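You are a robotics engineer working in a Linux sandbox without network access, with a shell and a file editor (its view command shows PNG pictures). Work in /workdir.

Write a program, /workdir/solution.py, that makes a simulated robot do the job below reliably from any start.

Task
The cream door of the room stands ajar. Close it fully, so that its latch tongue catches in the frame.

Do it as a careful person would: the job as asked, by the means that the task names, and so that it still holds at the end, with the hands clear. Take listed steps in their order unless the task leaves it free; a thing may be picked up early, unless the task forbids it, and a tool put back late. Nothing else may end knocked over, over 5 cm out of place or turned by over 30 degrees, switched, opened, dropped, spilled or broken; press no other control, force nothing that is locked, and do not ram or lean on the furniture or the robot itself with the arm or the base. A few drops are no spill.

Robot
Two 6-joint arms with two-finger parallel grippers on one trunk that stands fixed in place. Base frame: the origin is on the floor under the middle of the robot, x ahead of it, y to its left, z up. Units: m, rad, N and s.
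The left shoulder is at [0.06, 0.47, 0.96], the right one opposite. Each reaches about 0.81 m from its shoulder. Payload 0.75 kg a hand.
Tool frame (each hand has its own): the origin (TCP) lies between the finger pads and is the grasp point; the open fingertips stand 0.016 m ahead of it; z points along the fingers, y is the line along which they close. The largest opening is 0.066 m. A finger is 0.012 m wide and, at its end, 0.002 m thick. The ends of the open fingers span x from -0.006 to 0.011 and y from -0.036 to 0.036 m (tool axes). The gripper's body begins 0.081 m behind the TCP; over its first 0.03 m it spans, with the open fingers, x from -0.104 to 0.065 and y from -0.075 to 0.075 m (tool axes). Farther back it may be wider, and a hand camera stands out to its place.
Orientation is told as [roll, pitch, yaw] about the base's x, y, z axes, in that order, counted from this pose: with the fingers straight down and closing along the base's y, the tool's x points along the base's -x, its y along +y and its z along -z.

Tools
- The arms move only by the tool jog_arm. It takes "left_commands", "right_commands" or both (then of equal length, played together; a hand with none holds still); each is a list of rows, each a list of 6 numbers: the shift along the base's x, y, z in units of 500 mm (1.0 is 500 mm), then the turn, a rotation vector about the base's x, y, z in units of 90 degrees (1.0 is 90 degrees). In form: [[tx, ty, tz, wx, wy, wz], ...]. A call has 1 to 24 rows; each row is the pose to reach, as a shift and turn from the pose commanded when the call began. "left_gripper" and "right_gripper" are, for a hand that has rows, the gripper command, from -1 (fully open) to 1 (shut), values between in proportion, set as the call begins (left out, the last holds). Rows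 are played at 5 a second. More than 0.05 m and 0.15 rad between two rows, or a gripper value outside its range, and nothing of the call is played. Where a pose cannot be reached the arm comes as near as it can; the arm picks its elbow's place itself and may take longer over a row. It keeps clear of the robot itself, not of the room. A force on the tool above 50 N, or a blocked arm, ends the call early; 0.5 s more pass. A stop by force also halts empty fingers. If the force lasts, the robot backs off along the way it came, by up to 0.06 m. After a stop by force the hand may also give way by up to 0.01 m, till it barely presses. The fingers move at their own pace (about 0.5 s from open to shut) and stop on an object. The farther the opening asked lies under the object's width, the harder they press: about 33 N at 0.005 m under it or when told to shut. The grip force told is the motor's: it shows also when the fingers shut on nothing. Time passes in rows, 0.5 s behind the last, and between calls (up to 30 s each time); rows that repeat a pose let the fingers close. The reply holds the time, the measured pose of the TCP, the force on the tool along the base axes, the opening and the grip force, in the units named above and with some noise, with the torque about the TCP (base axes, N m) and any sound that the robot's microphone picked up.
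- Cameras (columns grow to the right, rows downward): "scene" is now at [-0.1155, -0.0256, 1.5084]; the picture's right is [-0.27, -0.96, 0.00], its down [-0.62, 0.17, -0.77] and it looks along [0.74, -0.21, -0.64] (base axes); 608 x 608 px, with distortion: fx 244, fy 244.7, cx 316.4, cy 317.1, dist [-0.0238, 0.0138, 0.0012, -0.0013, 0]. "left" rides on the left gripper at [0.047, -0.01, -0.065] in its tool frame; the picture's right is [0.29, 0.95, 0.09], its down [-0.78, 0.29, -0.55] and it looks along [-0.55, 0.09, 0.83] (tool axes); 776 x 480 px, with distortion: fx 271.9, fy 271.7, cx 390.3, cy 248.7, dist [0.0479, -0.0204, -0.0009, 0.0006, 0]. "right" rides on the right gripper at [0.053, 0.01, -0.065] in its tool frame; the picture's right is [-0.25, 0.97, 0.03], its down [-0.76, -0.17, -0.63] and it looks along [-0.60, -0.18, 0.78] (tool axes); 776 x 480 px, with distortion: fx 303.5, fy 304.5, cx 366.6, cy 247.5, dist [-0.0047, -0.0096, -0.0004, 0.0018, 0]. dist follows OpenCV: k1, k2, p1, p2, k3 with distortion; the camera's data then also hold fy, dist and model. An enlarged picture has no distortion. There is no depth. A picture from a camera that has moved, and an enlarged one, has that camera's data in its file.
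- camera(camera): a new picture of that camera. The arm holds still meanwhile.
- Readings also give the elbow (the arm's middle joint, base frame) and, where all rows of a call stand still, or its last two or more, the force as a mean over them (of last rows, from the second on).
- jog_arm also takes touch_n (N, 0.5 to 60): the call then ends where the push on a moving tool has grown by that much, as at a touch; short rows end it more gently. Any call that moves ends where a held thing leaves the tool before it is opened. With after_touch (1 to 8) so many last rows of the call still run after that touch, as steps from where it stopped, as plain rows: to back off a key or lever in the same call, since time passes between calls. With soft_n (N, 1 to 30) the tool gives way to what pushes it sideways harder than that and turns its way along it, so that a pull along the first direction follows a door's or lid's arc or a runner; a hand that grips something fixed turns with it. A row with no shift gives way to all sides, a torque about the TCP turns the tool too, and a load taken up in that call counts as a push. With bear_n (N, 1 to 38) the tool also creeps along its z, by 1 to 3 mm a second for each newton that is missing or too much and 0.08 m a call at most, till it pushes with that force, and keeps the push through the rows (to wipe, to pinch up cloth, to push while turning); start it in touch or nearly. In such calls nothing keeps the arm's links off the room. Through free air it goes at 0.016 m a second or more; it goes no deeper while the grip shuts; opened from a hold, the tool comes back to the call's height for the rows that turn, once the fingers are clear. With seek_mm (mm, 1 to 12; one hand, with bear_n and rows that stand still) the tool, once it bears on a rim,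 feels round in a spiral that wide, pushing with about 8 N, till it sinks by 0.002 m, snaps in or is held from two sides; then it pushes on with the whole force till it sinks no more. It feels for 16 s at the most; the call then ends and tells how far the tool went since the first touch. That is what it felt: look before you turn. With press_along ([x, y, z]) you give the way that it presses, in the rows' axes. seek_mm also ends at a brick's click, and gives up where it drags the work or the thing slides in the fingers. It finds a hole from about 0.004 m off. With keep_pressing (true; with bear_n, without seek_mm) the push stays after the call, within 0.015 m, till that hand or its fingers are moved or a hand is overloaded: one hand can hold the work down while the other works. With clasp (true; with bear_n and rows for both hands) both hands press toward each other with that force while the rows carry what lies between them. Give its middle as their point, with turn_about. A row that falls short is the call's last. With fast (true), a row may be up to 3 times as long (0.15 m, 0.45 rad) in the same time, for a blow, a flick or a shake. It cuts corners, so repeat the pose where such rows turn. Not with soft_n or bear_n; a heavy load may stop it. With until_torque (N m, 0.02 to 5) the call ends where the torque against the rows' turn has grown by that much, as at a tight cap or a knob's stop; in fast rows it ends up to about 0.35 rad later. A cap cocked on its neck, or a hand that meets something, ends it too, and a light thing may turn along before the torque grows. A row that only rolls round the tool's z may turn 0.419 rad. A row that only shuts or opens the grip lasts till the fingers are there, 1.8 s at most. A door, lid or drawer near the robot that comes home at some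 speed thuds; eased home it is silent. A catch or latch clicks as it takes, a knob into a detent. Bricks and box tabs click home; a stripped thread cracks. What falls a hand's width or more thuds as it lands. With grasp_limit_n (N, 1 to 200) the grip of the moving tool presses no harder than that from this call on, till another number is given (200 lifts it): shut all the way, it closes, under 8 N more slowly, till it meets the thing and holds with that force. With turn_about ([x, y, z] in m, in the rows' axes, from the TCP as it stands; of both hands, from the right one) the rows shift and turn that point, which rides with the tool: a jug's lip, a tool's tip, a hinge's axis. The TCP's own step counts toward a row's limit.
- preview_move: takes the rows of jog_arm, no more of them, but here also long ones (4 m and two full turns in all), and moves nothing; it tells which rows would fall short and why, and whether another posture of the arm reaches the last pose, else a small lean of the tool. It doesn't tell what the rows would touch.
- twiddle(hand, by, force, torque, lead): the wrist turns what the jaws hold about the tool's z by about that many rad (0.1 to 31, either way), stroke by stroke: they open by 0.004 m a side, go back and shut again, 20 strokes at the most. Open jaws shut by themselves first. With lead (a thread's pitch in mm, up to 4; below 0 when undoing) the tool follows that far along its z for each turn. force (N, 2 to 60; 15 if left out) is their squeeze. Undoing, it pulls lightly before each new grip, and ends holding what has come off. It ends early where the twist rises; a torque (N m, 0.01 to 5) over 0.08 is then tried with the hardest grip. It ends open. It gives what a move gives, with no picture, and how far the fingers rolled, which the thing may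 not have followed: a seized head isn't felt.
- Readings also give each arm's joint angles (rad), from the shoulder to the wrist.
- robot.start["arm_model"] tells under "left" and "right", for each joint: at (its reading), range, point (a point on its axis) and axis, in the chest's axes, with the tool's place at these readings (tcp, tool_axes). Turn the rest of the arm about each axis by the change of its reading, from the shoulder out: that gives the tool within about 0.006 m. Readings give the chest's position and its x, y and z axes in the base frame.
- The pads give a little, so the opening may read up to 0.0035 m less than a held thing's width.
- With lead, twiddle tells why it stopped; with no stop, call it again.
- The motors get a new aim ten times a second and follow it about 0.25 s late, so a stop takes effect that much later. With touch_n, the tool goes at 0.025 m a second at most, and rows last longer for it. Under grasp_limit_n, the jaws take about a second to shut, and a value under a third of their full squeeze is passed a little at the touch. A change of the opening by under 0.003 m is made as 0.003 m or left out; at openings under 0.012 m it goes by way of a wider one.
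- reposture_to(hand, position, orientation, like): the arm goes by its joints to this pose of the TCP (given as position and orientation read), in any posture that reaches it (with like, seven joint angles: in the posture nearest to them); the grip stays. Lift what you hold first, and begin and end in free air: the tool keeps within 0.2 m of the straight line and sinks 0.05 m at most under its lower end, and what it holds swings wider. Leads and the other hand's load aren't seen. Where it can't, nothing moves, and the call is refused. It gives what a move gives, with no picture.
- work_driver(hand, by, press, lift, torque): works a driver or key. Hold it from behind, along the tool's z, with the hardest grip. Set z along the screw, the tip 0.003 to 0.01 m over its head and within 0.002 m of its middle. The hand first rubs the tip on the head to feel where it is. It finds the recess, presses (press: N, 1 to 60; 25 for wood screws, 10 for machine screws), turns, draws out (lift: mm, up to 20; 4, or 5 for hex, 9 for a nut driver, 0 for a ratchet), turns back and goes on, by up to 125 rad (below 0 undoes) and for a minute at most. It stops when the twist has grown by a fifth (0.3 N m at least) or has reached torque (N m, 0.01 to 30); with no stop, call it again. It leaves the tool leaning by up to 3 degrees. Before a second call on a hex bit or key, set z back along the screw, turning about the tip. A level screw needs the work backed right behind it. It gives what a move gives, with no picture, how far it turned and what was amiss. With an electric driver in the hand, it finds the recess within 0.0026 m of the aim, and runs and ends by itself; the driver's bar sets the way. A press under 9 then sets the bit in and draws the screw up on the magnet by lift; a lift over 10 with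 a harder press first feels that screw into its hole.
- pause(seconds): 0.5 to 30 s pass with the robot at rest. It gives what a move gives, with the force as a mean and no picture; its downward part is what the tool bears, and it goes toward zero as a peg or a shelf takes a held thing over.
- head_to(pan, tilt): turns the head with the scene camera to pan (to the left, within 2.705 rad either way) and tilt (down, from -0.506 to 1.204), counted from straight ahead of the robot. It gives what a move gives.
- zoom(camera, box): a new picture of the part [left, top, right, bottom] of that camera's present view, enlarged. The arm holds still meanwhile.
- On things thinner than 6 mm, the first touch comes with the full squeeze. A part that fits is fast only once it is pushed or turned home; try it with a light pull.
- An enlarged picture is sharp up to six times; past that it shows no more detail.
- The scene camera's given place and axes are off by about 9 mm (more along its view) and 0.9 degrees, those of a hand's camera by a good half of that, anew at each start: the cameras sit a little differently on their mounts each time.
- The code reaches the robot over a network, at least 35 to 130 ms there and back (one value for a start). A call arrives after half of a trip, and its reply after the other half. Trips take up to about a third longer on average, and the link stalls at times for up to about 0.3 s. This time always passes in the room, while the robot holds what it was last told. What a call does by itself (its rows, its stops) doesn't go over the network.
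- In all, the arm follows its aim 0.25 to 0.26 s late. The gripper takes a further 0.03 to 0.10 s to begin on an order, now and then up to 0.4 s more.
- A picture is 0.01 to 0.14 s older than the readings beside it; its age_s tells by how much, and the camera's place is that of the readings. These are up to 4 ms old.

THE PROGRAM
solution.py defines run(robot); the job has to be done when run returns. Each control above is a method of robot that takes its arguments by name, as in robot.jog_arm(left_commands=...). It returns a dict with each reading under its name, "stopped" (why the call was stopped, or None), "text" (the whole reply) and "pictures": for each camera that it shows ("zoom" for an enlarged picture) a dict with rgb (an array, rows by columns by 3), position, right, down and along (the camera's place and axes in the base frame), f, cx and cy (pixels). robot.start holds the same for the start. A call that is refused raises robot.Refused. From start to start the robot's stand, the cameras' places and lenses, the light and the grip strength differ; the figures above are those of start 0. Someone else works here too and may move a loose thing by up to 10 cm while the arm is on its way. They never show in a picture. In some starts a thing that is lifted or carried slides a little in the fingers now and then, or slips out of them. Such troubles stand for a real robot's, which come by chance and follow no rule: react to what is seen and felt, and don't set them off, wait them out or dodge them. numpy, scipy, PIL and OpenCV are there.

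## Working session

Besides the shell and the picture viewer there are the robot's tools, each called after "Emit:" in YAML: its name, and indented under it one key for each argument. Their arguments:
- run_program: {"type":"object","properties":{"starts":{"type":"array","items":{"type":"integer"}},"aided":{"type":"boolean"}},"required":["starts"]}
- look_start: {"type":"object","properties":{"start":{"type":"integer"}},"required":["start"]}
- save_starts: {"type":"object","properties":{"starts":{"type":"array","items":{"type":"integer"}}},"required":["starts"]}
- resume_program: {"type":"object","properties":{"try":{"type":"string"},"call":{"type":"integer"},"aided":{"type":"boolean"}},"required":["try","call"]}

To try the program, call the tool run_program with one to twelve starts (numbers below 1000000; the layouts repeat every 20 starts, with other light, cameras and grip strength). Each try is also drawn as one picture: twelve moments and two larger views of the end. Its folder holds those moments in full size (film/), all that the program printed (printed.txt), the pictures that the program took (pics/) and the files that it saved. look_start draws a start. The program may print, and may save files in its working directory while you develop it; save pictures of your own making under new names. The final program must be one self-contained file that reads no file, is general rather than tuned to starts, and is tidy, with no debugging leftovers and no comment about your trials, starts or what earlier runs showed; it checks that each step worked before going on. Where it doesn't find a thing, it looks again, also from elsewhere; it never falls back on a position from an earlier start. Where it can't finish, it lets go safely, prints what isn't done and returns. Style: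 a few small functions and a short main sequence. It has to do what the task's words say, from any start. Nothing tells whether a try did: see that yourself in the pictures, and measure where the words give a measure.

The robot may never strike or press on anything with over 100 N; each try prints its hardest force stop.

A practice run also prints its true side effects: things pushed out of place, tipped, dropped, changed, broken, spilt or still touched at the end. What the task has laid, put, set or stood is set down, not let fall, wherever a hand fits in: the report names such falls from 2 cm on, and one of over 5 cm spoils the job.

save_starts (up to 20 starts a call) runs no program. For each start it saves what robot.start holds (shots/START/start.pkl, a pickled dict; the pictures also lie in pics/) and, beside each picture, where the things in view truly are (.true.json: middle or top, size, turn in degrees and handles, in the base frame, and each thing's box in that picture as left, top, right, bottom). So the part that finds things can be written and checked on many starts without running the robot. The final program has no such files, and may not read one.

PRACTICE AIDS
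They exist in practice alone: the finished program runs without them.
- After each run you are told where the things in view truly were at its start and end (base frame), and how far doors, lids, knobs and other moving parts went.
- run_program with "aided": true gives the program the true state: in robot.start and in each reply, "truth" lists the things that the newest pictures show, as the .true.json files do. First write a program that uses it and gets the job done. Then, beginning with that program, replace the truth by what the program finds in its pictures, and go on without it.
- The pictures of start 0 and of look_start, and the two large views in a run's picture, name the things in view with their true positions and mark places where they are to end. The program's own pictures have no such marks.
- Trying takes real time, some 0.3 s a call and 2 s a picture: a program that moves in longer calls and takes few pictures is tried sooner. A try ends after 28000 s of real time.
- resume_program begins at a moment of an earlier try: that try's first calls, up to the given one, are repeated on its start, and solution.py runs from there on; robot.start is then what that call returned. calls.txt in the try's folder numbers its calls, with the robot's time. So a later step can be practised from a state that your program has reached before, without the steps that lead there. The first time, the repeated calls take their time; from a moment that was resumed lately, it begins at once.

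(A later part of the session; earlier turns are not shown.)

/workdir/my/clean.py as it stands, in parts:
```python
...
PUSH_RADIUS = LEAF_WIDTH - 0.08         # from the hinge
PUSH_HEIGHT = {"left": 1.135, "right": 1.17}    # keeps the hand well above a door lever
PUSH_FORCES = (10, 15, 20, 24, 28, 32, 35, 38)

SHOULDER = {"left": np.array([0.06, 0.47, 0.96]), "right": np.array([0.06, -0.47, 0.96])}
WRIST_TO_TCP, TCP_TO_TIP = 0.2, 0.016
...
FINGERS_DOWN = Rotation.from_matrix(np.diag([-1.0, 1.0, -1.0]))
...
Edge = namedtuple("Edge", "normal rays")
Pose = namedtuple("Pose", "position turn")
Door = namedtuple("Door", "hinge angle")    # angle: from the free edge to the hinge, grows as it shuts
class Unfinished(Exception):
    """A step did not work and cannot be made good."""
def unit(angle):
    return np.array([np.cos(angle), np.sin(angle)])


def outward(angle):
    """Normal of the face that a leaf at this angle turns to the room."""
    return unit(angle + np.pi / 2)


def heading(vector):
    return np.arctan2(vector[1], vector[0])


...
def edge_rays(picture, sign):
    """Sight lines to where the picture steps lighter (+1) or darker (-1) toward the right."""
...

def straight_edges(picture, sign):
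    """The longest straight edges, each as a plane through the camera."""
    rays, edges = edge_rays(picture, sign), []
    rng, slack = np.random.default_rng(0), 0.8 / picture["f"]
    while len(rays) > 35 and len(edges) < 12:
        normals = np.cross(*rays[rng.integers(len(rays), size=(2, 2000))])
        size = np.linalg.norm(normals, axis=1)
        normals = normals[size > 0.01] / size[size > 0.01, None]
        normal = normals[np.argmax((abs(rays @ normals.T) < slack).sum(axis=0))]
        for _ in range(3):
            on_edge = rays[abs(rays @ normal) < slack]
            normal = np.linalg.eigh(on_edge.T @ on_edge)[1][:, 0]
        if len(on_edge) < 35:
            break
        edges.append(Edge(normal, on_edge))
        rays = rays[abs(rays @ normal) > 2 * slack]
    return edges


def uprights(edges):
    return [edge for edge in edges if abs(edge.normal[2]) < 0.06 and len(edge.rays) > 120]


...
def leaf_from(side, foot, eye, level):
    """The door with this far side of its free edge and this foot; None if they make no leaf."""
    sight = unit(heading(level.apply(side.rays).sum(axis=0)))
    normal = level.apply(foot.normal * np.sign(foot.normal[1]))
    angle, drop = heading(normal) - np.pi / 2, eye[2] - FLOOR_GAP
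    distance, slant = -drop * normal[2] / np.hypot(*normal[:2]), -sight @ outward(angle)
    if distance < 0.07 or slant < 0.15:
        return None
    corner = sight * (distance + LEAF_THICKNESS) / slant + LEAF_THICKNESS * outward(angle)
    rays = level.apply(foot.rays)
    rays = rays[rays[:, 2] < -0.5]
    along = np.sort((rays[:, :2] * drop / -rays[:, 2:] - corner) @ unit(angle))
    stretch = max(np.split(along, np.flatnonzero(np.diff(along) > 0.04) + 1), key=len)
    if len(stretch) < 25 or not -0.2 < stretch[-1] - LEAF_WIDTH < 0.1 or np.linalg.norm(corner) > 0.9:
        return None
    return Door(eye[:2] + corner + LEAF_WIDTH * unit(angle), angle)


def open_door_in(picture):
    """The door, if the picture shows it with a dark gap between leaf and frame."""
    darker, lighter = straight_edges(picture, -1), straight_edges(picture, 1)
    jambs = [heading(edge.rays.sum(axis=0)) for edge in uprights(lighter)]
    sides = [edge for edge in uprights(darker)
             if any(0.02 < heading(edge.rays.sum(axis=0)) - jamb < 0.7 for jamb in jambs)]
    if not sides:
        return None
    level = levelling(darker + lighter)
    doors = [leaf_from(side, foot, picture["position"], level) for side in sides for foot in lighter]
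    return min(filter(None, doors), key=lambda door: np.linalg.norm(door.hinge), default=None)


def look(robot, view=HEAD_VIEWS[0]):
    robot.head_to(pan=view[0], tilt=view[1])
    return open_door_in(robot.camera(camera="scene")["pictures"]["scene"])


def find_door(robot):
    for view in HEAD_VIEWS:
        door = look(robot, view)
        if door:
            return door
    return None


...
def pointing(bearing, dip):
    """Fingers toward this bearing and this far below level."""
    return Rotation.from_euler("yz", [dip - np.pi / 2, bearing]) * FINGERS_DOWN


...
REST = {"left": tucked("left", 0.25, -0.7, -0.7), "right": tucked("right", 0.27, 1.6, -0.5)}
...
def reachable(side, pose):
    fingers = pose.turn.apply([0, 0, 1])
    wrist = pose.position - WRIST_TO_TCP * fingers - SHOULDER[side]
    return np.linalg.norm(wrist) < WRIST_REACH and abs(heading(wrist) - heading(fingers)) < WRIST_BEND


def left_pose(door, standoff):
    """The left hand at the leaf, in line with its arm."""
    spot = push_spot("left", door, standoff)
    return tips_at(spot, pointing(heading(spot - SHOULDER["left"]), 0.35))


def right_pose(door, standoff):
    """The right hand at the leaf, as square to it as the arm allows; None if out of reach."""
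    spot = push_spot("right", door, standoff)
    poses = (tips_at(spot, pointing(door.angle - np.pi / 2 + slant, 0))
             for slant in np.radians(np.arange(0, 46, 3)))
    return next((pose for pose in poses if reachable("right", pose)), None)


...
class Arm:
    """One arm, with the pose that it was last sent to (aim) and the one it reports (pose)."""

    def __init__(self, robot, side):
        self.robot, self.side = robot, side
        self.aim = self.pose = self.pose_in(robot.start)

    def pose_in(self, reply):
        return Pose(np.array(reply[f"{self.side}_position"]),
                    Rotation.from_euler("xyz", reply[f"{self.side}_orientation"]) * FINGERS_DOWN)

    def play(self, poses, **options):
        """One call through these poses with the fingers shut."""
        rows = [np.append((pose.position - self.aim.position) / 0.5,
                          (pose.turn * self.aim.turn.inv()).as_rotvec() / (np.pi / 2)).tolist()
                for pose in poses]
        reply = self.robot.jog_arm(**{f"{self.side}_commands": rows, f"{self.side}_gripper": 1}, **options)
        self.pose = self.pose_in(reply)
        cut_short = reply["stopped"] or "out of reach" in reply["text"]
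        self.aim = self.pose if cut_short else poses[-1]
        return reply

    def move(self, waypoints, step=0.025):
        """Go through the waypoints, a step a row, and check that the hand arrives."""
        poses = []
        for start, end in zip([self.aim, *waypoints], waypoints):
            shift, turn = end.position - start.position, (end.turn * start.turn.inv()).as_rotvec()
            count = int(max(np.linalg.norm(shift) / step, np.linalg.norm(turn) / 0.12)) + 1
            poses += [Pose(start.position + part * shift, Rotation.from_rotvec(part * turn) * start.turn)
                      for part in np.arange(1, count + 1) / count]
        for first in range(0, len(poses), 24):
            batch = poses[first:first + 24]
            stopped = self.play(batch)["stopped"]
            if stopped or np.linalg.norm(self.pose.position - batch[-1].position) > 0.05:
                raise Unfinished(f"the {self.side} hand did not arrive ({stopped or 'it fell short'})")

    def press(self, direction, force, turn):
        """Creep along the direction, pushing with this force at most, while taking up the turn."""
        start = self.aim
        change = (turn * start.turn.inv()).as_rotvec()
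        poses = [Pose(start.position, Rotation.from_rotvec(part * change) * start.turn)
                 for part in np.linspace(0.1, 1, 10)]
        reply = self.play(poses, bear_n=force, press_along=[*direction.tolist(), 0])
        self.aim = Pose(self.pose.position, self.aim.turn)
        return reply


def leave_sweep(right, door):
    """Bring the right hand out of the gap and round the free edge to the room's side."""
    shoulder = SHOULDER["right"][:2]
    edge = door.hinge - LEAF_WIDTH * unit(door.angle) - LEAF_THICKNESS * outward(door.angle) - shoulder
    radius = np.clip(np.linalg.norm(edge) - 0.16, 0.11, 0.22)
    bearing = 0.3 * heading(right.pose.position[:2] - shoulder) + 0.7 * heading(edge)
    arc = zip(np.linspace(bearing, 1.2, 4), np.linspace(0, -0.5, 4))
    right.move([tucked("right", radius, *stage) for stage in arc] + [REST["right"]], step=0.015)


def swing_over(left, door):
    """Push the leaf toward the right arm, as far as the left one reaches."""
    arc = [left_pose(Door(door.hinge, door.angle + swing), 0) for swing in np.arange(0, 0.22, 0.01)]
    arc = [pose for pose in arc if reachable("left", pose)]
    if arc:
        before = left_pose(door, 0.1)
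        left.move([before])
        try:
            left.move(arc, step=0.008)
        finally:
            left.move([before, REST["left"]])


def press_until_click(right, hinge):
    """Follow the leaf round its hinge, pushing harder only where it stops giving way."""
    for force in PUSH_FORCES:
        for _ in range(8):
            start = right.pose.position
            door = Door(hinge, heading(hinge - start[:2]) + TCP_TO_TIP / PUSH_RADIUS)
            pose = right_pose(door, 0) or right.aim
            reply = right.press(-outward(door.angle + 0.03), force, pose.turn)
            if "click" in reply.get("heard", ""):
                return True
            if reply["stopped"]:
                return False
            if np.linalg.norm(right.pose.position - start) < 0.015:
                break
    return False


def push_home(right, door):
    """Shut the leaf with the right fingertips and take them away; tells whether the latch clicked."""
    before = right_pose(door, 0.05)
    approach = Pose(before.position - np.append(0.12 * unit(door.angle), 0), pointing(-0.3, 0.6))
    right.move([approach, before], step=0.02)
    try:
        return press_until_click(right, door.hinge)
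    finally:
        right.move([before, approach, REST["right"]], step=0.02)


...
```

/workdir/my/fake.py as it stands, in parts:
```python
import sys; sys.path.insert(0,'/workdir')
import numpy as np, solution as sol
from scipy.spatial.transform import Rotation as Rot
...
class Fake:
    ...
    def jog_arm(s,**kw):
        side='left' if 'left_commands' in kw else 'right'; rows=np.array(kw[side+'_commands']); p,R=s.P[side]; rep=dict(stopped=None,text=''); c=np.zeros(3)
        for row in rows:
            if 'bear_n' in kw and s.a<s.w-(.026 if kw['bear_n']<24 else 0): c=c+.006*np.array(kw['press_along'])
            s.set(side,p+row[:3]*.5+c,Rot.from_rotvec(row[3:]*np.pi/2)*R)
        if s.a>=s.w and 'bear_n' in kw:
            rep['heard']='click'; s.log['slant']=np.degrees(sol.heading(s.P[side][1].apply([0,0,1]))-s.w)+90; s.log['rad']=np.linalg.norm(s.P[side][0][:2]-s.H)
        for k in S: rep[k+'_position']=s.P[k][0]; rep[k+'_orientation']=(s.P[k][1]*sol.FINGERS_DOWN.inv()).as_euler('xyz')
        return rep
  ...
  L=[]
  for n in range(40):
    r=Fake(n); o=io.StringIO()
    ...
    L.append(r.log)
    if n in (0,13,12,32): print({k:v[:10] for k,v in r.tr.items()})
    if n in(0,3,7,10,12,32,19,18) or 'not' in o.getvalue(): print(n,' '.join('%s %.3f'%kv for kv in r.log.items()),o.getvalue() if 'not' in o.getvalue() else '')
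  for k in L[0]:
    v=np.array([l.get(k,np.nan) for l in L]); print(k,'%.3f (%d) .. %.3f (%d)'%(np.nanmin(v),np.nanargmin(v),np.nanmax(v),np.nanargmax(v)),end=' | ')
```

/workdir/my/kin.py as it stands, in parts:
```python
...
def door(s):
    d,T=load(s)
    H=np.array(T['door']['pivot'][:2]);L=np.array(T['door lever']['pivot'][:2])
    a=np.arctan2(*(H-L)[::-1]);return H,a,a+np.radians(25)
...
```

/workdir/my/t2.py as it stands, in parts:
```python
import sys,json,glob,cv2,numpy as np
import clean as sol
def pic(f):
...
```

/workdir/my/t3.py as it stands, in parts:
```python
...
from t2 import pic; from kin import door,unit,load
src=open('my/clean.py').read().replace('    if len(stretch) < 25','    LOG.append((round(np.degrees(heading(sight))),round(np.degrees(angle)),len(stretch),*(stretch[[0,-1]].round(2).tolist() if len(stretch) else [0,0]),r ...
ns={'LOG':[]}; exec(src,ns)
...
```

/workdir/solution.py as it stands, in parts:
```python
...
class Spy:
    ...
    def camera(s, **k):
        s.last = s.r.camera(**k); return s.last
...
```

```bash
cd /workdir; python3 - <<'E'
s=open('my/clean.py').read()
a=s.index('def straight_edges'); b=s.index('def uprights')
s=s[:a]+'''def straight_edges(picture, sign):
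    """The longest straight edges, each as a plane through the camera."""
    rays = unused = edge_rays(picture, sign)
    edges, rng, slack = [], np.random.default_rng(0), 0.8 / picture["f"]
    while len(unused) > 25 and len(edges) < 12:
        normals = np.cross(*unused[rng.integers(len(unused), size=(2, 3000))])
        size = np.linalg.norm(normals, axis=1)
        normals = normals[size > 0.01] / size[size > 0.01, None]
        support = (abs(unused @ normals.T) < slack).sum(axis=0)
        if support.max() < 25:
            break
        normal = normals[support.argmax()]
        for pool in (unused, unused, rays):
            on_edge = pool[abs(pool @ normal) < slack]
            normal = np.linalg.eigh(on_edge.T @ on_edge)[1][:, 0]
        edges.append(Edge(normal, on_edge))
        unused = unused[abs(unused @ normal) > 2 * slack]
    return edges


'''+s[b:]
s=s.replace('''"""The door with this far side of its free edge and this foot; None if they make no leaf."""''','''"""(support, door) for this far side of a free edge and this foot; None if they make no leaf."""''')
s=s.replace('''    rays = level.apply(foot.rays)
''','''    if not 0.25 < np.linalg.norm(corner) < 0.9:
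        return None
    rays = level.apply(foot.rays)
''').replace(" or np.linalg.norm(corner) > 0.9:",":")
s=s.replace("    return Door(eye[:2] + corner","    return len(stretch) + len(side.rays), Door(eye[:2] + corner")
s=s.replace('''    doors = [leaf_from''','''    leaves = [leaf_from''').replace('''min(filter(None, doors), key=lambda door: np.linalg.norm(door.hinge), default=None)''','''max(filter(None, leaves), key=lambda leaf: leaf[0], default=(0, None))[1]''')
open('my/clean.py','w').write(s)
s=open('my/fake.py').read()
s=s.replace("for n in range(40):","import os; N=sorted(map(int,os.listdir('shots')))\n  for n in N:").replace("np.nanargmin(v)","N[np.nanargmin(v)]").replace("np.nanargmax(v)","N[np.nanargmax(v)]").replace("if n in (0,13,12,32): print({k:v[:10]","if n%20==12: print(n,r.start['right_position'],{k:v[:9]").replace("solution as sol","clean as sol")
open('my/fake.py','w').write(s)
E
python3 my/t3.py shots 006; python3 my/fake.py | grep -E "\{|^l park|not"; cat my/clean.py my/dbg.txt > solution.py
```

```text
006_start32/019_scene.png None [(19, 40, 10, 1.87, 2.02, 0.53, 265)]
006_start32/047_scene.png None []
87 hinge err, radial err, open, n, from, to, range, side n
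[  0.001  -0.025  23.582  33.      0.1     0.75    0.37  328.   ]
[  0.014  -0.004  25.179  78.356   0.224   0.785   0.454 436.759]
[  0.032   0.017  26.445 113.      0.41    0.82    0.54  539.   ]
[(-1.12, 0.72), (0.73, 0.4), (0.73, 0.42), (0.9, 0.82), (1.04, 0.86), (1.15, 0.79), (1.16, 0.82), (1.18, 0.77), (1.21, 0.82), (1.25, 0.81), (1.29, 0.69), (1.31, 0.76)]
12 [0.295, -0.3818, 1.1695] {'r sweep': [0.048, 0.046, 0.044, 0.044, 0.048, 0.049, 0.048, 0.049, 0.055], 'wall': [0.069, 0.077, 0.085, 0.093, 0.101, 0.109, 0.112, 0.117, 0.124]}
32 [0.349, -0.4409, 1.1282] {'r sweep': [0.115, 0.109, 0.103, 0.096, 0.09, 0.084, 0.078, 0.076, 0.076], 'wall': [0.014, 0.006, 0.015, 0.026, 0.038, 0.049, 0.06, 0.072, 0.081]}
52 [0.2381, -0.3442, 1.124] {'r sweep': [0.015, 0.017, 0.019, 0.024, 0.034, 0.047, 0.06, 0.073, 0.071], 'wall': [0.13, 0.134, 0.138, 0.138, 0.139, 0.138, 0.132, 0.123, 0.113]}
72 [0.2691, -0.3521, 1.1557] {'r sweep': [0.016, 0.017, 0.024, 0.03, 0.031, 0.033, 0.039, 0.049, 0.061], 'wall': [0.106, 0.111, 0.116, 0.122, 0.127, 0.128, 0.131, 0.134, 0.138]}
92 [0.3769, -0.4096, 1.1284] {'r sweep': [0.094, 0.09, 0.085, 0.081, 0.077, 0.073, 0.069, 0.064, 0.061], 'wall': [0.032, 0.039, 0.036, 0.034, 0.037, 0.046, 0.055, 0.065, 0.075]}
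112 [0.2261, -0.3525, 1.1861] {'r sweep': [0.019, 0.021, 0.023, 0.03, 0.039, 0.05, 0.062, 0.073, 0.071], 'wall': [0.131, 0.135, 0.137, 0.137, 0.138, 0.138, 0.131, 0.123, 0.113]}
132 [0.3138, -0.3809, 1.1665] {'r sweep': [0.052, 0.05, 0.047, 0.045, 0.044, 0.047, 0.05, 0.048, 0.049], 'wall': [0.062, 0.067, 0.074, 0.083, 0.091, 0.099, 0.107, 0.111, 0.116]}
152 [0.3451, -0.417, 1.081] {'r sweep': [0.093, 0.088, 0.083, 0.078, 0.074, 0.069, 0.065, 0.065, 0.067], 'wall': [0.028, 0.026, 0.032, 0.042, 0.052, 0.062, 0.072, 0.082, 0.091]}
172 [0.335, -0.3474, 1.124] {'r sweep': [0.027, 0.027, 0.026, 0.026, 0.026, 0.026, 0.028, 0.036, 0.037], 'wall': [0.09, 0.088, 0.088, 0.09, 0.094, 0.1, 0.106, 0.113, 0.119]}
192 [0.2594, -0.3768, 1.1284] {'r sweep': [0.036, 0.039, 0.045, 0.043, 0.043, 0.046, 0.053, 0.062, 0.073], 'wall': [0.094, 0.101, 0.109, 0.115, 0.118, 0.122, 0.128, 0.135, 0.132]}
l park 0.054 (33) .. 0.411 (172) | lever 0.057 (10) .. 0.059 (12) | wall 0.006 (32) .. 0.066 (13) | lD 0.570 (47) .. 0.584 (16) | lbend 0.159 (26) .. 0.233 (72) | r sweep 0.015 (52) .. 0.130 (70) | rD 0.479 (12) .. 0.585 (0) | rbend 1.865 (3) .. 2.037 (152) | l push 0.042 (50) .. 0.054 (32) | over 12.968 (7) .. 23.854 (12) | r home 0.040 (12) .. 0.061 (13) | tip 0.048 (10) .. 0.051 (19) | slant -1.441 (33) .. 13.914 (10) | rad 0.706 (13) .. 0.713 (10) | 
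```

```bash
cd /workdir; python3 - <<'E'
s=open('my/clean.py').read()
s=s.replace("len(edge.rays) > 120]","len(edge.rays) > 70]")
s=s.replace("0.3 * heading(right.pose.position[:2] - shoulder) + 0.7 * heading(edge)","(heading(right.pose.position[:2] - shoulder) + heading(edge)) / 2")
open('my/clean.py','w').write(s)
E
python3 my/t3.py shots 006; python3 my/fake.py | grep -E "^(32|172|52|72) .*\{|not"; cat my/clean.py my/dbg.txt > solution.py
```

```text
006_start32/047_scene.png None []
88 hinge err, radial err, open, n, from, to, range, side n
[  0.001  -0.025  23.582  33.      0.1     0.75    0.37  320.   ]
[  0.014  -0.004  25.161  78.261   0.225   0.785   0.454 435.432]
[  0.032   0.017  26.445 113.      0.41    0.82    0.54  539.   ]
[(-1.12, 0.72), (0.67, 0.63), (0.67, 0.64), (0.68, 0.63), (0.7, 0.5), (0.71, 0.52), (0.72, 0.41), (0.73, 0.4), (0.73, 0.42), (0.74, 0.41), (0.74, 0.42), (0.76, 0.48)]
32 [0.349, -0.4409, 1.1282] {'r sweep': [0.116, 0.11, 0.105, 0.099, 0.094, 0.089, 0.085, 0.084, 0.084], 'wall': [0.013, 0.004, 0.014, 0.024, 0.035, 0.046, 0.057, 0.068, 0.074]}
52 [0.2381, -0.3442, 1.124] {'r sweep': [0.015, 0.018, 0.021, 0.026, 0.035, 0.047, 0.06, 0.073, 0.071], 'wall': [0.129, 0.132, 0.135, 0.135, 0.135, 0.136, 0.138, 0.133, 0.121]}
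72 [0.2691, -0.3521, 1.1557] {'r sweep': [0.017, 0.018, 0.025, 0.033, 0.034, 0.036, 0.042, 0.051, 0.062], 'wall': [0.105, 0.109, 0.114, 0.118, 0.123, 0.124, 0.125, 0.127, 0.131]}
172 [0.335, -0.3474, 1.124] {'r sweep': [0.028, 0.028, 0.029, 0.029, 0.029, 0.03, 0.031, 0.038, 0.044], 'wall': [0.09, 0.086, 0.085, 0.087, 0.09, 0.096, 0.101, 0.107, 0.112]}
```

Emit:
run_program:
  starts: [0,10,52,3,19,7]

```text
start 0: the program ran to its end; ended at 63 s after 25 calls; force stops 0; side effects: none; picture: runs/008_start0/film.png
truly, at the start (base frame, m): door middle [0.705, 0.033, 1.0], turned to 25.0 degrees (shut 0.0, open 100.0); door lever middle [0.431, -0.058, 1.022], turned to -0.0 degrees (shut 0.0, open 40.0)
truly, at the end (base frame, m): door middle [0.801, -0.107, 1.0], turned to -0.0 degrees (shut 0.0, open 100.0)
truly, parts that move: door turns from 0 (shut) to 100 (open) degrees: 25 at the start, -0 to 25 on the way, -0 at the end; door lever turns from 0 (shut) to 40 (open) degrees: -0 at the start, -0 to -0 on the way, -0 at the end
l  [0.254, 0.306, 1.133] F [7, -8, 6] 2.8
look ([1.077, 0.157], 18.0)
r  [0.064, -0.211, 1.134] F [1, -12, -8] 9.6
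r  [0.053, -0.204, 1.134] F [2, -10, -10] 10.4
l  [0.368, 0.051, 1.145] F [-3, 4, 2] 13.4
l  [0.43, -0.118, 1.14] F [-6, 9, 0] 19.0
l  [0.439, -0.137, 1.138] F [-14, 24, -9] 20.2
l  [0.252, 0.307, 1.133] F [5, -6, 1] 24.8
look ([1.076, 0.158], 27.5)
r  [0.416, -0.109, 1.169] F [-10, -25, -7] 30.9
r 10 [0.436, -0.14, 1.155] F [10, 24, 3] 33.4
r 10 [0.457, -0.176, 1.155] F [10, 16, -1] 36.0
r 10 [0.475, -0.219, 1.169] F [-14, -19, -5] 38.6
r 10 [0.5, -0.242, 1.156] F [15, 21, 3] 41.2
r 10 [0.517, -0.264, 1.156] F [15, 19, 2] 43.8
r 10 [0.535, -0.286, 1.155] F [15, 18, 0] 46.4
r 10 [0.54, -0.291, 1.155] F [3, 20, 0] 49.0
r 15 [0.543, -0.294, 1.155] F [-8, 17, -2] 51.6
r 20 [0.553, -0.303, 1.155] F [-15, 17, -4] 54.2 ('heard', 'click')
r  [0.227, -0.197, 1.166] F [2, 3, -6] 59.6
r  [0.06, -0.219, 1.146] F [1, 12, 9] 62.0
look None
The door is shut: its latch clicked and no gap shows.

start 10: the program ran to its end; ended at 64 s after 25 calls; force stops 1, the hardest at 50 N; side effects: none; picture: runs/008_start10/film.png
truly, at the start (base frame, m): door middle [0.782, 0.118, 1.003], turned to 25.0 degrees (shut 0.0, open 100.0); door lever middle [0.512, 0.017, 1.025], turned to -0.0 degrees (shut 0.0, open 40.0)
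truly, at the end (base frame, m): door middle [0.883, -0.018, 1.003], turned to -0.0 degrees (shut 0.0, open 100.0)
truly, parts that move: door turns from 0 (shut) to 100 (open) degrees: 25 at the start, -0 to 25 on the way, -0 at the end; door lever turns from 0 (shut) to 40 (open) degrees: -0 at the start, -0 to -0 on the way, -0 at the end
l  [0.255, 0.306, 1.132] F [9, -9, 7] 2.2
look ([1.145, 0.286], 21.1)
r  [0.095, -0.237, 1.134] F [0, -10, -9] 9.1
r  [0.052, -0.204, 1.132] F [1, -12, -9] 10.5
l  [0.441, 0.138, 1.146] F [0, 0, 5] 13.3
l  [0.51, -0.024, 1.136] F [-14, 18, -8] 18.8
l  [0.533, -0.06, 1.136] F [-19, 23, -9] 20.6
l  [0.253, 0.307, 1.129] F [2, -4, -5] 25.2
look ([1.143, 0.284], 32.0)
r  [0.473, -0.059, 1.167] F [-12, -22, -8] 32.0
r  [0.502, -0.04, 1.167] F [-15, -25, -7] 33.0
r 10 [0.527, -0.068, 1.147] F [14, 27, 3] 35.6
r 10 [0.55, -0.102, 1.148] F [16, 24, 3] 38.4
r 10 [0.571, -0.14, 1.162] F [-12, -15, -7] 41.0
r 10 [0.596, -0.175, 1.167] F [-18, -17, -6] 43.6
r 10 [0.625, -0.206, 1.168] F [-21, -17, -6] 46.4
r 10 [0.63, -0.203, 1.168] F [-6, 8, 4] 49.1
r 15 [0.635, -0.204, 1.169] F [-31, -6, -4] 51.7
r 20 [0.645, -0.211, 1.169] F [4, 4, 2] 54.0 ('heard', 'click, thud') ('stops so far', '1, the hardest at 50 N') ('stopped in row 9 (right hand)', 'the force on the tool passed its limit at 50 N (the readings are from after the stop); the commanded pose is now the measured one')
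r  [0.311, -0.126, 1.162] F [8, 21, 9] 59.4 ('stops so far', '1, the hardest at 50 N')
r  [0.05, -0.2, 1.14] F [0, 14, 12] 62.8 ('stops so far', '1, the hardest at 50 N')
look None
The door is shut: its latch clicked and no gap shows.

start 52: the program ran to its end; ended at 71 s after 28 calls; force stops 0; side effects: none; picture: runs/008_start52/film.png
truly, at the start (base frame, m): door middle [0.59, -0.152, 0.996], turned to 25.0 degrees (shut 0.0, open 100.0); door lever middle [0.31, -0.222, 1.018], turned to -0.0 degrees (shut 0.0, open 40.0)
truly, at the end (base frame, m): door middle [0.675, -0.299, 0.996], turned to -0.0 degrees (shut 0.0, open 100.0)
truly, parts that move: door turns from 0 (shut) to 100 (open) degrees: 25 at the start, -0 to 25 on the way, -0 at the end; door lever turns from 0 (shut) to 40 (open) degrees: -0 at the start, -0 to -0 on the way, -0 at the end
l  [0.256, 0.309, 1.129] F [10, -7, 6] 2.4
look ([0.966, -0.037], 14.2)
r  [0.061, -0.232, 1.129] F [3, -9, -8] 9.4
r  [0.053, -0.205, 1.13] F [2, -11, -8] 10.4
l  [0.255, -0.096, 1.135] F [-4, 14, -5] 14.4
l  [0.283, -0.209, 1.134] F [-8, 28, -9] 18.0
l  [0.253, 0.302, 1.13] F [8, -9, 7] 23.0
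look ([0.966, -0.037], 16.4)
r  [0.261, -0.18, 1.167] F [-1, -13, -3] 28.1
r 10 [0.273, -0.213, 1.163] F [0, 16, 0] 30.7
r 10 [0.286, -0.252, 1.163] F [1, 13, 0] 33.3
r 10 [0.299, -0.287, 1.164] F [1, 14, 0] 35.9
r 10 [0.314, -0.322, 1.165] F [3, 14, 1] 38.5
r 10 [0.33, -0.353, 1.165] F [4, 10, -1] 41.1
r 10 [0.348, -0.388, 1.164] F [-2, 2, -4] 43.7
r 10 [0.369, -0.418, 1.164] F [2, 5, -3] 46.2
r 10 [0.385, -0.439, 1.164] F [8, 11, 0] 48.9
r 15 [0.404, -0.463, 1.163] F [-7, 19, -2] 51.4
r 15 [0.404, -0.463, 1.163] F [-9, 18, -2] 54.1
r 20 [0.404, -0.464, 1.163] F [-15, 19, -2] 56.7
r 24 [0.406, -0.466, 1.163] F [-18, 21, -2] 59.3
r 28 [0.411, -0.476, 1.164] F [-22, 18, -2] 61.9 ('heard', 'click, thud')
r  [0.152, -0.216, 1.168] F [2, 3, -8] 67.3
r  [0.055, -0.204, 1.131] F [-2, 12, 9] 69.8
look None
The door is shut: its latch clicked and no gap shows.

start 3: the program ran to its end; ended at 61 s after 24 calls; force stops 1, the hardest at 50 N; side effects: none; picture: runs/008_start3/film.png
truly, at the start (base frame, m): door middle [0.756, 0.119, 1.004], turned to 25.0 degrees (shut 0.0, open 100.0); door lever middle [0.491, 0.005, 1.025], turned to -0.0 degrees (shut 0.0, open 40.0)
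truly, at the end (base frame, m): door middle [0.864, -0.013, 1.004], turned to -0.0 degrees (shut 0.0, open 100.0)
truly, parts that move: door turns from 0 (shut) to 100 (open) degrees: 25 at the start, -0 to 25 on the way, -0 at the end; door lever turns from 0 (shut) to 40 (open) degrees: -0 at the start, -0 to -0 on the way, -0 at the end
l  [0.254, 0.307, 1.133] F [9, -9, 8] 2.6
look ([1.123, 0.282], 23.2)
r  [0.096, -0.236, 1.133] F [-1, -10, -9] 9.3
r  [0.052, -0.204, 1.133] F [2, -11, -10] 10.6
l  [0.425, 0.109, 1.147] F [2, 0, 8] 13.5
l  [0.501, -0.049, 1.136] F [-15, 18, -7] 18.8
l  [0.515, -0.074, 1.136] F [-18, 22, -10] 20.2
l  [0.252, 0.306, 1.13] F [3, -5, -4] 24.7
look ([1.12, 0.283], 32.8)
r  [0.485, -0.05, 1.165] F [-12, -23, -5] 31.5
r 10 [0.511, -0.078, 1.148] F [13, 24, 3] 34.0
r 10 [0.534, -0.114, 1.152] F [-4, -7, -6] 36.6
r 10 [0.558, -0.144, 1.15] F [6, 8, -3] 39.1
r 10 [0.582, -0.181, 1.166] F [-17, -20, -5] 41.6
r 10 [0.611, -0.208, 1.161] F [-3, -1, -1] 44.2
r 10 [0.621, -0.219, 1.164] F [-31, -15, -8] 46.8
r 15 [0.626, -0.222, 1.164] F [-16, 8, 1] 49.3
r 20 [0.634, -0.228, 1.164] F [2, 1, 1] 51.1 ('heard', 'click, thud') ('stops so far', '1, the hardest at 50 N') ('stopped in row 7 (right hand)', 'the force on the tool passed its limit at 50 N (the readings are from after the stop); the commanded pose is now the measured one')
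r  [0.275, -0.141, 1.16] F [5, 16, 7] 56.5 ('stops so far', '1, the hardest at 50 N')
r  [0.05, -0.201, 1.14] F [-1, 12, 10] 59.4 ('stops so far', '1, the hardest at 50 N')
look None
The door is shut: its latch clicked and no gap shows.

start 19: the program ran to its end; ended at 69 s after 27 calls; force stops 0; side effects: none; picture: runs/008_start19/film.png
truly, at the start (base frame, m): door middle [0.693, -0.043, 0.999], turned to 25.0 degrees (shut 0.0, open 100.0); door lever middle [0.412, -0.109, 1.021], turned to -0.0 degrees (shut 0.0, open 40.0)
truly, at the end (base frame, m): door middle [0.776, -0.191, 0.999], turned to -0.0 degrees (shut 0.0, open 100.0)
truly, parts that move: door turns from 0 (shut) to 100 (open) degrees: 25 at the start, -0 to 25 on the way, -0 at the end; door lever turns from 0 (shut) to 40 (open) degrees: -0 at the start, -0 to -0 on the way, -0 at the end
l  [0.249, 0.312, 1.133] F [-3, 4, -1] 2.0
look ([1.07, 0.071], 13.1)
r  [0.052, -0.204, 1.13] F [1, -10, -8] 8.6
l  [0.353, 0.026, 1.135] F [-7, 11, -3] 11.8
l  [0.401, -0.147, 1.132] F [-12, 24, -8] 17.2
l  [0.404, -0.154, 1.132] F [-12, 25, -9] 18.0
l  [0.253, 0.304, 1.125] F [4, -5, -3] 22.8
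look ([1.066, 0.073], 19.4)
r  [0.375, -0.101, 1.166] F [-7, -24, -5] 28.4
r 10 [0.389, -0.134, 1.155] F [8, 22, 1] 31.0
r 10 [0.403, -0.171, 1.156] F [9, 21, 1] 33.6
r 10 [0.417, -0.204, 1.157] F [9, 19, 1] 36.2
r 10 [0.436, -0.239, 1.156] F [9, 13, 0] 38.8
r 10 [0.451, -0.268, 1.157] F [10, 15, 0] 41.4
r 10 [0.467, -0.293, 1.157] F [12, 15, 0] 44.0
r 10 [0.482, -0.315, 1.157] F [11, 14, 1] 46.5
r 10 [0.497, -0.336, 1.157] F [9, 13, -1] 49.1
r 15 [0.497, -0.337, 1.157] F [-6, 18, -1] 51.7
r 20 [0.497, -0.337, 1.157] F [-16, 17, -4] 54.3
r 24 [0.499, -0.34, 1.157] F [-17, 22, -2] 56.9
r 28 [0.507, -0.351, 1.157] F [-10, 16, -2] 59.5 ('heard', 'click')
r  [0.233, -0.16, 1.168] F [2, 8, -2] 64.9
r  [0.057, -0.211, 1.141] F [0, 11, 9] 67.4
look None
The door is shut: its latch clicked and no gap shows.

start 7: the program ran to its end; ended at 144 s after 56 calls; force stops 3, the hardest at 50 N; side effects: none; picture: runs/008_start7/film.png
truly, at the start (base frame, m): door middle [0.716, 0.137, 1.005], turned to 25.0 degrees (shut 0.0, open 100.0); door lever middle [0.451, 0.021, 1.026], turned to -0.0 degrees (shut 0.0, open 40.0)
truly, at the end (base frame, m): door middle [0.812, 0.016, 1.005], turned to 2.2 degrees (shut 0.0, open 100.0)
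truly, parts that move: door turns from 0 (shut) to 100 (open) degrees: 25 at the start, 0.9 to 25 on the way, 2.2 at the end; door lever turns from 0 (shut) to 40 (open) degrees: -0 at the start, -0 to -0 on the way, -0 at the end
, 6] 69.2 ('stops so far', '1, the hardest at 50 N')
look None
look None
look None
look None
r  [0.456, -0.066, 1.175] F [-11, -22, -6] 80.0 ('stops so far', '1, the hardest at 50 N')
r 10 [0.484, -0.092, 1.158] F [12, 24, 3] 82.6 ('stops so far', '1, the hardest at 50 N')
r 10 [0.508, -0.129, 1.169] F [1, 3, 0] 85.1 ('stops so far', '1, the hardest at 50 N')
r 10 [0.534, -0.164, 1.177] F [-15, -19, -6] 87.8 ('stops so far', '1, the hardest at 50 N')
r 10 [0.561, -0.194, 1.176] F [-18, -18, -7] 90.3 ('stops so far', '1, the hardest at 50 N')
r 10 [0.567, -0.197, 1.175] F [-24, -10, -4] 92.9 ('stops so far', '1, the hardest at 50 N')
r 15 [0.569, -0.198, 1.175] F [-9, 18, 6] 95.5 ('stops so far', '1, the hardest at 50 N')
r 20 [0.572, -0.2, 1.175] F [-23, 8, 1] 98.0 ('stops so far', '1, the hardest at 50 N')
r 24 [0.573, -0.2, 1.175] F [6, 12, 5] 99.6 ('stops so far', '2, the hardest at 50 N') ('stopped in row 6 (right hand)', 'the force on the tool passed its limit at 50 N (the readings are from after the stop); the commanded pose is now the measured one')
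r  [0.217, -0.163, 1.156] F [4, 15, 7] 105.0 ('stops so far', '2, the hardest at 50 N')
r  [0.051, -0.2, 1.139] F [0, 12, 10] 107.3 ('stops so far', '2, the hardest at 50 N')
l  [0.436, -0.015, 1.135] F [-10, 12, -4] 110.9 ('stops so far', '2, the hardest at 50 N')
l  [0.497, -0.098, 1.134] F [-18, 23, -10] 114.0 ('stops so far', '2, the hardest at 50 N')
l  [0.255, 0.302, 1.13] F [8, -9, 7] 118.4 ('stops so far', '2, the hardest at 50 N')
look ([1.086, 0.318], 45.7)
r  [0.496, -0.196, 1.176] F [-10, -15, -7] 125.2 ('stops so far', '2, the hardest at 50 N')
r  [0.544, -0.145, 1.174] F [-14, -21, -7] 126.6 ('stops so far', '2, the hardest at 50 N')
r 10 [0.574, -0.172, 1.171] F [7, 12, 6] 129.2 ('stops so far', '2, the hardest at 50 N')
r 10 [0.583, -0.18, 1.169] F [-3, 15, 4] 131.7 ('stops so far', '2, the hardest at 50 N')
r 15 [0.584, -0.18, 1.17] F [-41, -22, -12] 134.4 ('stops so far', '2, the hardest at 50 N')
r 20 [0.587, -0.18, 1.17] F [-12, -10, -5] 136.3 ('stops so far', '3, the hardest at 50 N') ('stopped in row 7 (right hand)', 'the force on the tool passed its limit at 50 N (the readings are from after the stop); the commanded pose is now the measured one')
r  [0.19, -0.211, 1.151] F [4, 13, 8] 141.7 ('stops so far', '3, the hardest at 50 N')
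r  [0.052, -0.203, 1.14] F [0, 12, 11] 143.6 ('stops so far', '3, the hardest at 50 N')
Closing the door is not done: its latch was not heard to catch.
```

```bash
cd /workdir; head -22 runs/008_start7/printed.txt | tail -13 | cut -c1-80; sed -n 17,24p runs/008_start7/calls.txt | tr '\n' ';'
cat my/clean.py > solution.py; cat >> solution.py <<'E'

def run(robot):
    right = Arm(robot, 'right'); hinge = np.array([1.065, 0.317])
    reply = robot.start
    for i in range(30):
        ang = heading(hinge - right.pose.position[:2]) + 0.02
        F = np.array(reply['right_contact_force'])
        print(i, right.pose.position.round(4), 'n %.0f t %.0f z %.0f |%.0f|' % (F[:2] @ outward(ang), F[:2] @ unit(ang), F[2], np.linalg.norm(F)), reply.get('heard'), reply['stopped'], reply['t'])
        if reply.get('heard') or reply['stopped']: break
        d = 0.0025 * unit(ang - np.pi / 2 - 0.25) + 0.00006 * (F[:2] @ unit(ang)) * unit(ang)
        reply = right.play([Pose(right.aim.position + np.append(d, 0), right.aim.turn)])
E
```

```text
r  [0.459, -0.062, 1.168] F [-10, -21, -6] 33.4
r 10 [0.486, -0.089, 1.152] F [12, 24, 2] 36.0
r 10 [0.51, -0.123, 1.156] F [-3, -4, -4] 38.5
r 10 [0.538, -0.155, 1.155] F [6, 8, 0] 41.1
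r 10 [0.565, -0.187, 1.159] F [-10, -11, -6] 43.6
r 10 [0.571, -0.194, 1.165] F [-34, -21, -10] 46.2
r 15 [0.574, -0.196, 1.164] F [-9, 13, 5] 48.9
r 20 [0.575, -0.194, 1.163] F [9, 16, 7] 50.4 ('stops so far', '1, the hardest a
r  [0.217, -0.163, 1.156] F [4, 14, 8] 55.8 ('stops so far', '1, the hardest at 
r  [0.051, -0.201, 1.139] F [0, 12, 9] 58.1 ('stops so far', '1, the hardest at 
l  [0.434, -0.01, 1.139] F [-10, 12, -5] 61.7 ('stops so far', '1, the hardest a
l  [0.494, -0.093, 1.139] F [-17, 23, -10] 64.8 ('stops so far', '1, the hardest
l  [0.252, 0.306, 1.133] F [8, -9, 6] 69.2 ('stops so far', '1, the hardest at 5
17 46.2 s jog_arm;18 48.9 s jog_arm;19 50.4 s jog_arm;20 55.8 s jog_arm;21 58.1 s jog_arm;22 61.7 s jog_arm;23 64.8 s jog_arm;24 69.2 s jog_arm;
```

Emit:
resume_program:
  try: "008_start7"
  call: 17

```text
start 7: the program ran to its end; ended at 55 s after 11 calls; force stops 0; side effects: panel door leaf is still touched; picture: runs/009_start7/film.png
truly, at the start (base frame, m): door middle [0.716, 0.137, 1.005], turned to 25.0 degrees (shut 0.0, open 100.0); door lever middle [0.451, 0.021, 1.026], turned to -0.0 degrees (shut 0.0, open 40.0)
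truly, at the end (base frame, m): door middle [0.824, 0.007, 1.005], turned to -0.0 degrees (shut 0.0, open 100.0); door lever middle [0.634, -0.211, 1.026], turned to -0.0 degrees (shut 0.0, open 40.0)
truly, parts that move: door turns from 0 (shut) to 100 (open) degrees: 25 at the start, -0 to 25 on the way, -0 at the end; door lever turns from 0 (shut) to 40 (open) degrees: -0 at the start, -0 to -0 on the way, -0 at the end
0 [ 0.5707 -0.1937  1.1643] n 10 t -38 z -10 |40| None None 46.2
1 [ 0.5707 -0.1938  1.1641] n 14 t 10 z 5 |17| None None 47.1
2 [ 0.5708 -0.1937  1.164 ] n 16 t 3 z 3 |17| None None 47.8
3 [ 0.5712 -0.1939  1.1641] n 18 t 7 z 5 |19| None None 48.6
4 [ 0.5723 -0.1947  1.1641] n 19 t 5 z 4 |20| None None 49.3
5 [ 0.5731 -0.1954  1.1638] n 19 t 1 z 2 |19| None None 50.1
6 [ 0.5739 -0.1962  1.1641] n 21 t 4 z 2 |22| None None 50.8
7 [ 0.5746 -0.1967  1.1639] n 21 t 3 z 2 |22| None None 51.6
8 [ 0.575  -0.1971  1.1639] n 22 t 7 z 5 |23| None None 52.3
9 [ 0.5764 -0.1981  1.1639] n 23 t 6 z 4 |24| None None 53.1
10 [ 0.5768 -0.1986  1.1639] n 23 t 6 z 3 |24| None None 53.9
11 [ 0.5841 -0.2057  1.1642] n 16 t 8 z 5 |18| click None 54.6
```

```bash
cd /workdir; python3 - <<'E'
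s=open('my/clean.py').read()
s=s.replace('''PUSH_FORCES = (10, 15, 20, 24, 28, 32, 35, 38)
''','''SWING_FORCE, LATCH_FORCE = 12, 45       # N at most
LATCH_STEP = 0.0025
SIDEWAYS_GIVE = 0.00005                 # m a step for each N along the leaf
''')
s=s.replace('''    """One arm, with the pose that it was last sent to (aim) and the one it reports (pose)."""

    def __init__(self, robot, side):
        self.robot, self.side = robot, side
        self.aim = self.pose = self.pose_in(robot.start)

    def pose_in(self, reply):
        return Pose(np.array(reply[f"{self.side}_position"]),
                    Rotation.from_euler("xyz", reply[f"{self.side}_orientation"]) * FINGERS_DOWN)
''','''    """One arm, with the pose that it was last sent to (aim) and its last readings."""

    def __init__(self, robot, side):
        self.robot, self.side = robot, side
        self.read(robot.start)
        self.aim = self.pose

    def read(self, reply):
        self.pose = Pose(np.array(reply[f"{self.side}_position"]),
                         Rotation.from_euler("xyz", reply[f"{self.side}_orientation"]) * FINGERS_DOWN)
        self.force = np.array(reply[f"{self.side}_contact_force"])
        self.stopped = reply["stopped"]
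        self.clicked = "click" in reply.get("heard", "")
''')
s=s.replace('''        self.pose = self.pose_in(reply)
        cut_short = reply["stopped"] or "out of reach" in reply["text"]
        self.aim = self.pose if cut_short else poses[-1]
        return reply
''','''        self.read(reply)
        self.aim = self.pose if self.stopped or "out of reach" in reply["text"] else poses[-1]
''')
s=s.replace('''            stopped = self.play(batch)["stopped"]
            if stopped or np''','''            self.play(batch)
            if self.stopped or np''').replace("({stopped or 'it fell short'})","({self.stopped or 'it fell short'})")
s=s.replace('''        reply = self.play(poses, bear_n=force, press_along=[*direction.tolist(), 0])
        self.aim = Pose(self.pose.position, self.aim.turn)
        return reply
''','''        self.play(poses, bear_n=force, press_along=[*direction.tolist(), 0])
        self.aim = Pose(self.pose.position, self.aim.turn)
''')
a=s.index('def swing_over'); b=s.index('def run(')
s=s[:a]+'''def swing_over(left, door):
    """Push the leaf toward the right arm, as far as the left one reaches."""
    arc = [left_pose(Door(door.hinge, door.angle + swing), 0) for swing in np.arange(0, 0.22, 0.01)]
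    arc = [pose for pose in arc if reachable("left", pose)]
    if arc:
        before = left_pose(door, 0.1)
        try:
            left.move([before])
            left.move(arc, step=0.008)
        finally:
            left.move([before, REST["left"]])


def hand_over(robot, left, door):
    """Swing the leaf till it is seen within the right arm's reach; returns where it stands."""
    for _ in range(3):
        swing_over(left, door)
        door = find_door(robot)
        if not door:
            raise Unfinished("the door was not seen again after the first push")
        if right_pose(door, 0.05):
            return door
    raise Unfinished("the door stays out of the right arm's reach")


def touched_door(right, hinge):
    """The door as the right fingertips feel it."""
    return Door(hinge, heading(hinge - right.pose.position[:2]) + TCP_TO_TIP / PUSH_RADIUS)


def swing_to_frame(right, hinge):
    """Follow the leaf round its hinge with a light push till it stops giving way."""
    for _ in range(15):
        start, door = right.pose.position, touched_door(right, hinge)
        pose = right_pose(door, 0) or right.aim
        right.press(-outward(door.angle + 0.03), SWING_FORCE, pose.turn)
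        if right.clicked or right.stopped or np.linalg.norm(right.pose.position - start) < 0.01:
            return


def press_latch(right, hinge):
    """Push on in small steps till the latch clicks, easing off any load along the leaf."""
    for _ in range(80):
        angle = touched_door(right, hinge).angle
        if right.clicked or right.force[:2] @ outward(angle) > LATCH_FORCE:
            return
        shift = SIDEWAYS_GIVE * (right.force[:2] @ unit(angle)) * unit(angle) - LATCH_STEP * outward(angle - 0.25)
        right.play([Pose(right.aim.position + np.append(shift, 0), right.aim.turn)])
        if right.stopped:
            return


def push_home(right, door):
    """Shut the leaf with the right fingertips and take them away; tells whether the latch clicked."""
    before = right_pose(door, 0.05)
    approach = Pose(before.position - np.append(0.12 * unit(door.angle), 0), pointing(-0.3, 0.6))
    try:
        right.move([approach, before], step=0.02)
        swing_to_frame(right, door.hinge)
        press_latch(right, door.hinge)
        clicked = right.clicked
        right.move([Pose(right.aim.position + np.append(0.06 * outward(door.angle + 0.4), 0), right.aim.turn)], step=0.015)
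        return clicked
    finally:
        right.move([approach, REST["right"]], step=0.02)


def close_door(robot):
    left, right = Arm(robot, "left"), Arm(robot, "right")
    left.move([REST["left"]])
    door = find_door(robot)
    if not door:
        raise Unfinished("no open door was seen")
    leave_sweep(right, door)
    door = hand_over(robot, left, door)
    for _ in range(3):
        if push_home(right, door) and not look(robot):
            return
    raise Unfinished("its latch did not catch")


'''+s[b:]
open('my/clean.py','w').write(s)
s=open('my/fake.py').read()
s=s.replace("if s.a>=s.w and 'bear_n' in kw:","if s.a>=s.w and 'slant' not in s.log:").replace("for k in S: rep[k+'_position']","for k in S: rep[k+'_contact_force']=[0,0,0]; rep[k+'_position']")
open('my/fake.py','w').write(s)
E
python3 my/fake.py | grep -E "^l park|not"; cat my/clean.py my/dbg.txt > solution.py
```

```text
l park 0.054 (33) .. 0.411 (172) | lever 0.057 (10) .. 0.059 (12) | wall 0.004 (32) .. 0.061 (11) | lD 0.570 (47) .. 0.584 (16) | lbend 0.159 (26) .. 0.233 (72) | r sweep 0.015 (52) .. 0.130 (70) | rD 0.479 (12) .. 0.585 (0) | rbend 1.865 (3) .. 2.041 (192) | l push 0.042 (50) .. 0.054 (32) | over 12.968 (7) .. 23.854 (12) | r home 0.040 (12) .. 0.061 (13) | tip 0.048 (10) .. 0.051 (19) | slant -1.549 (1) .. 13.914 (10) | rad 0.712 (13) .. 0.717 (10) | 
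```

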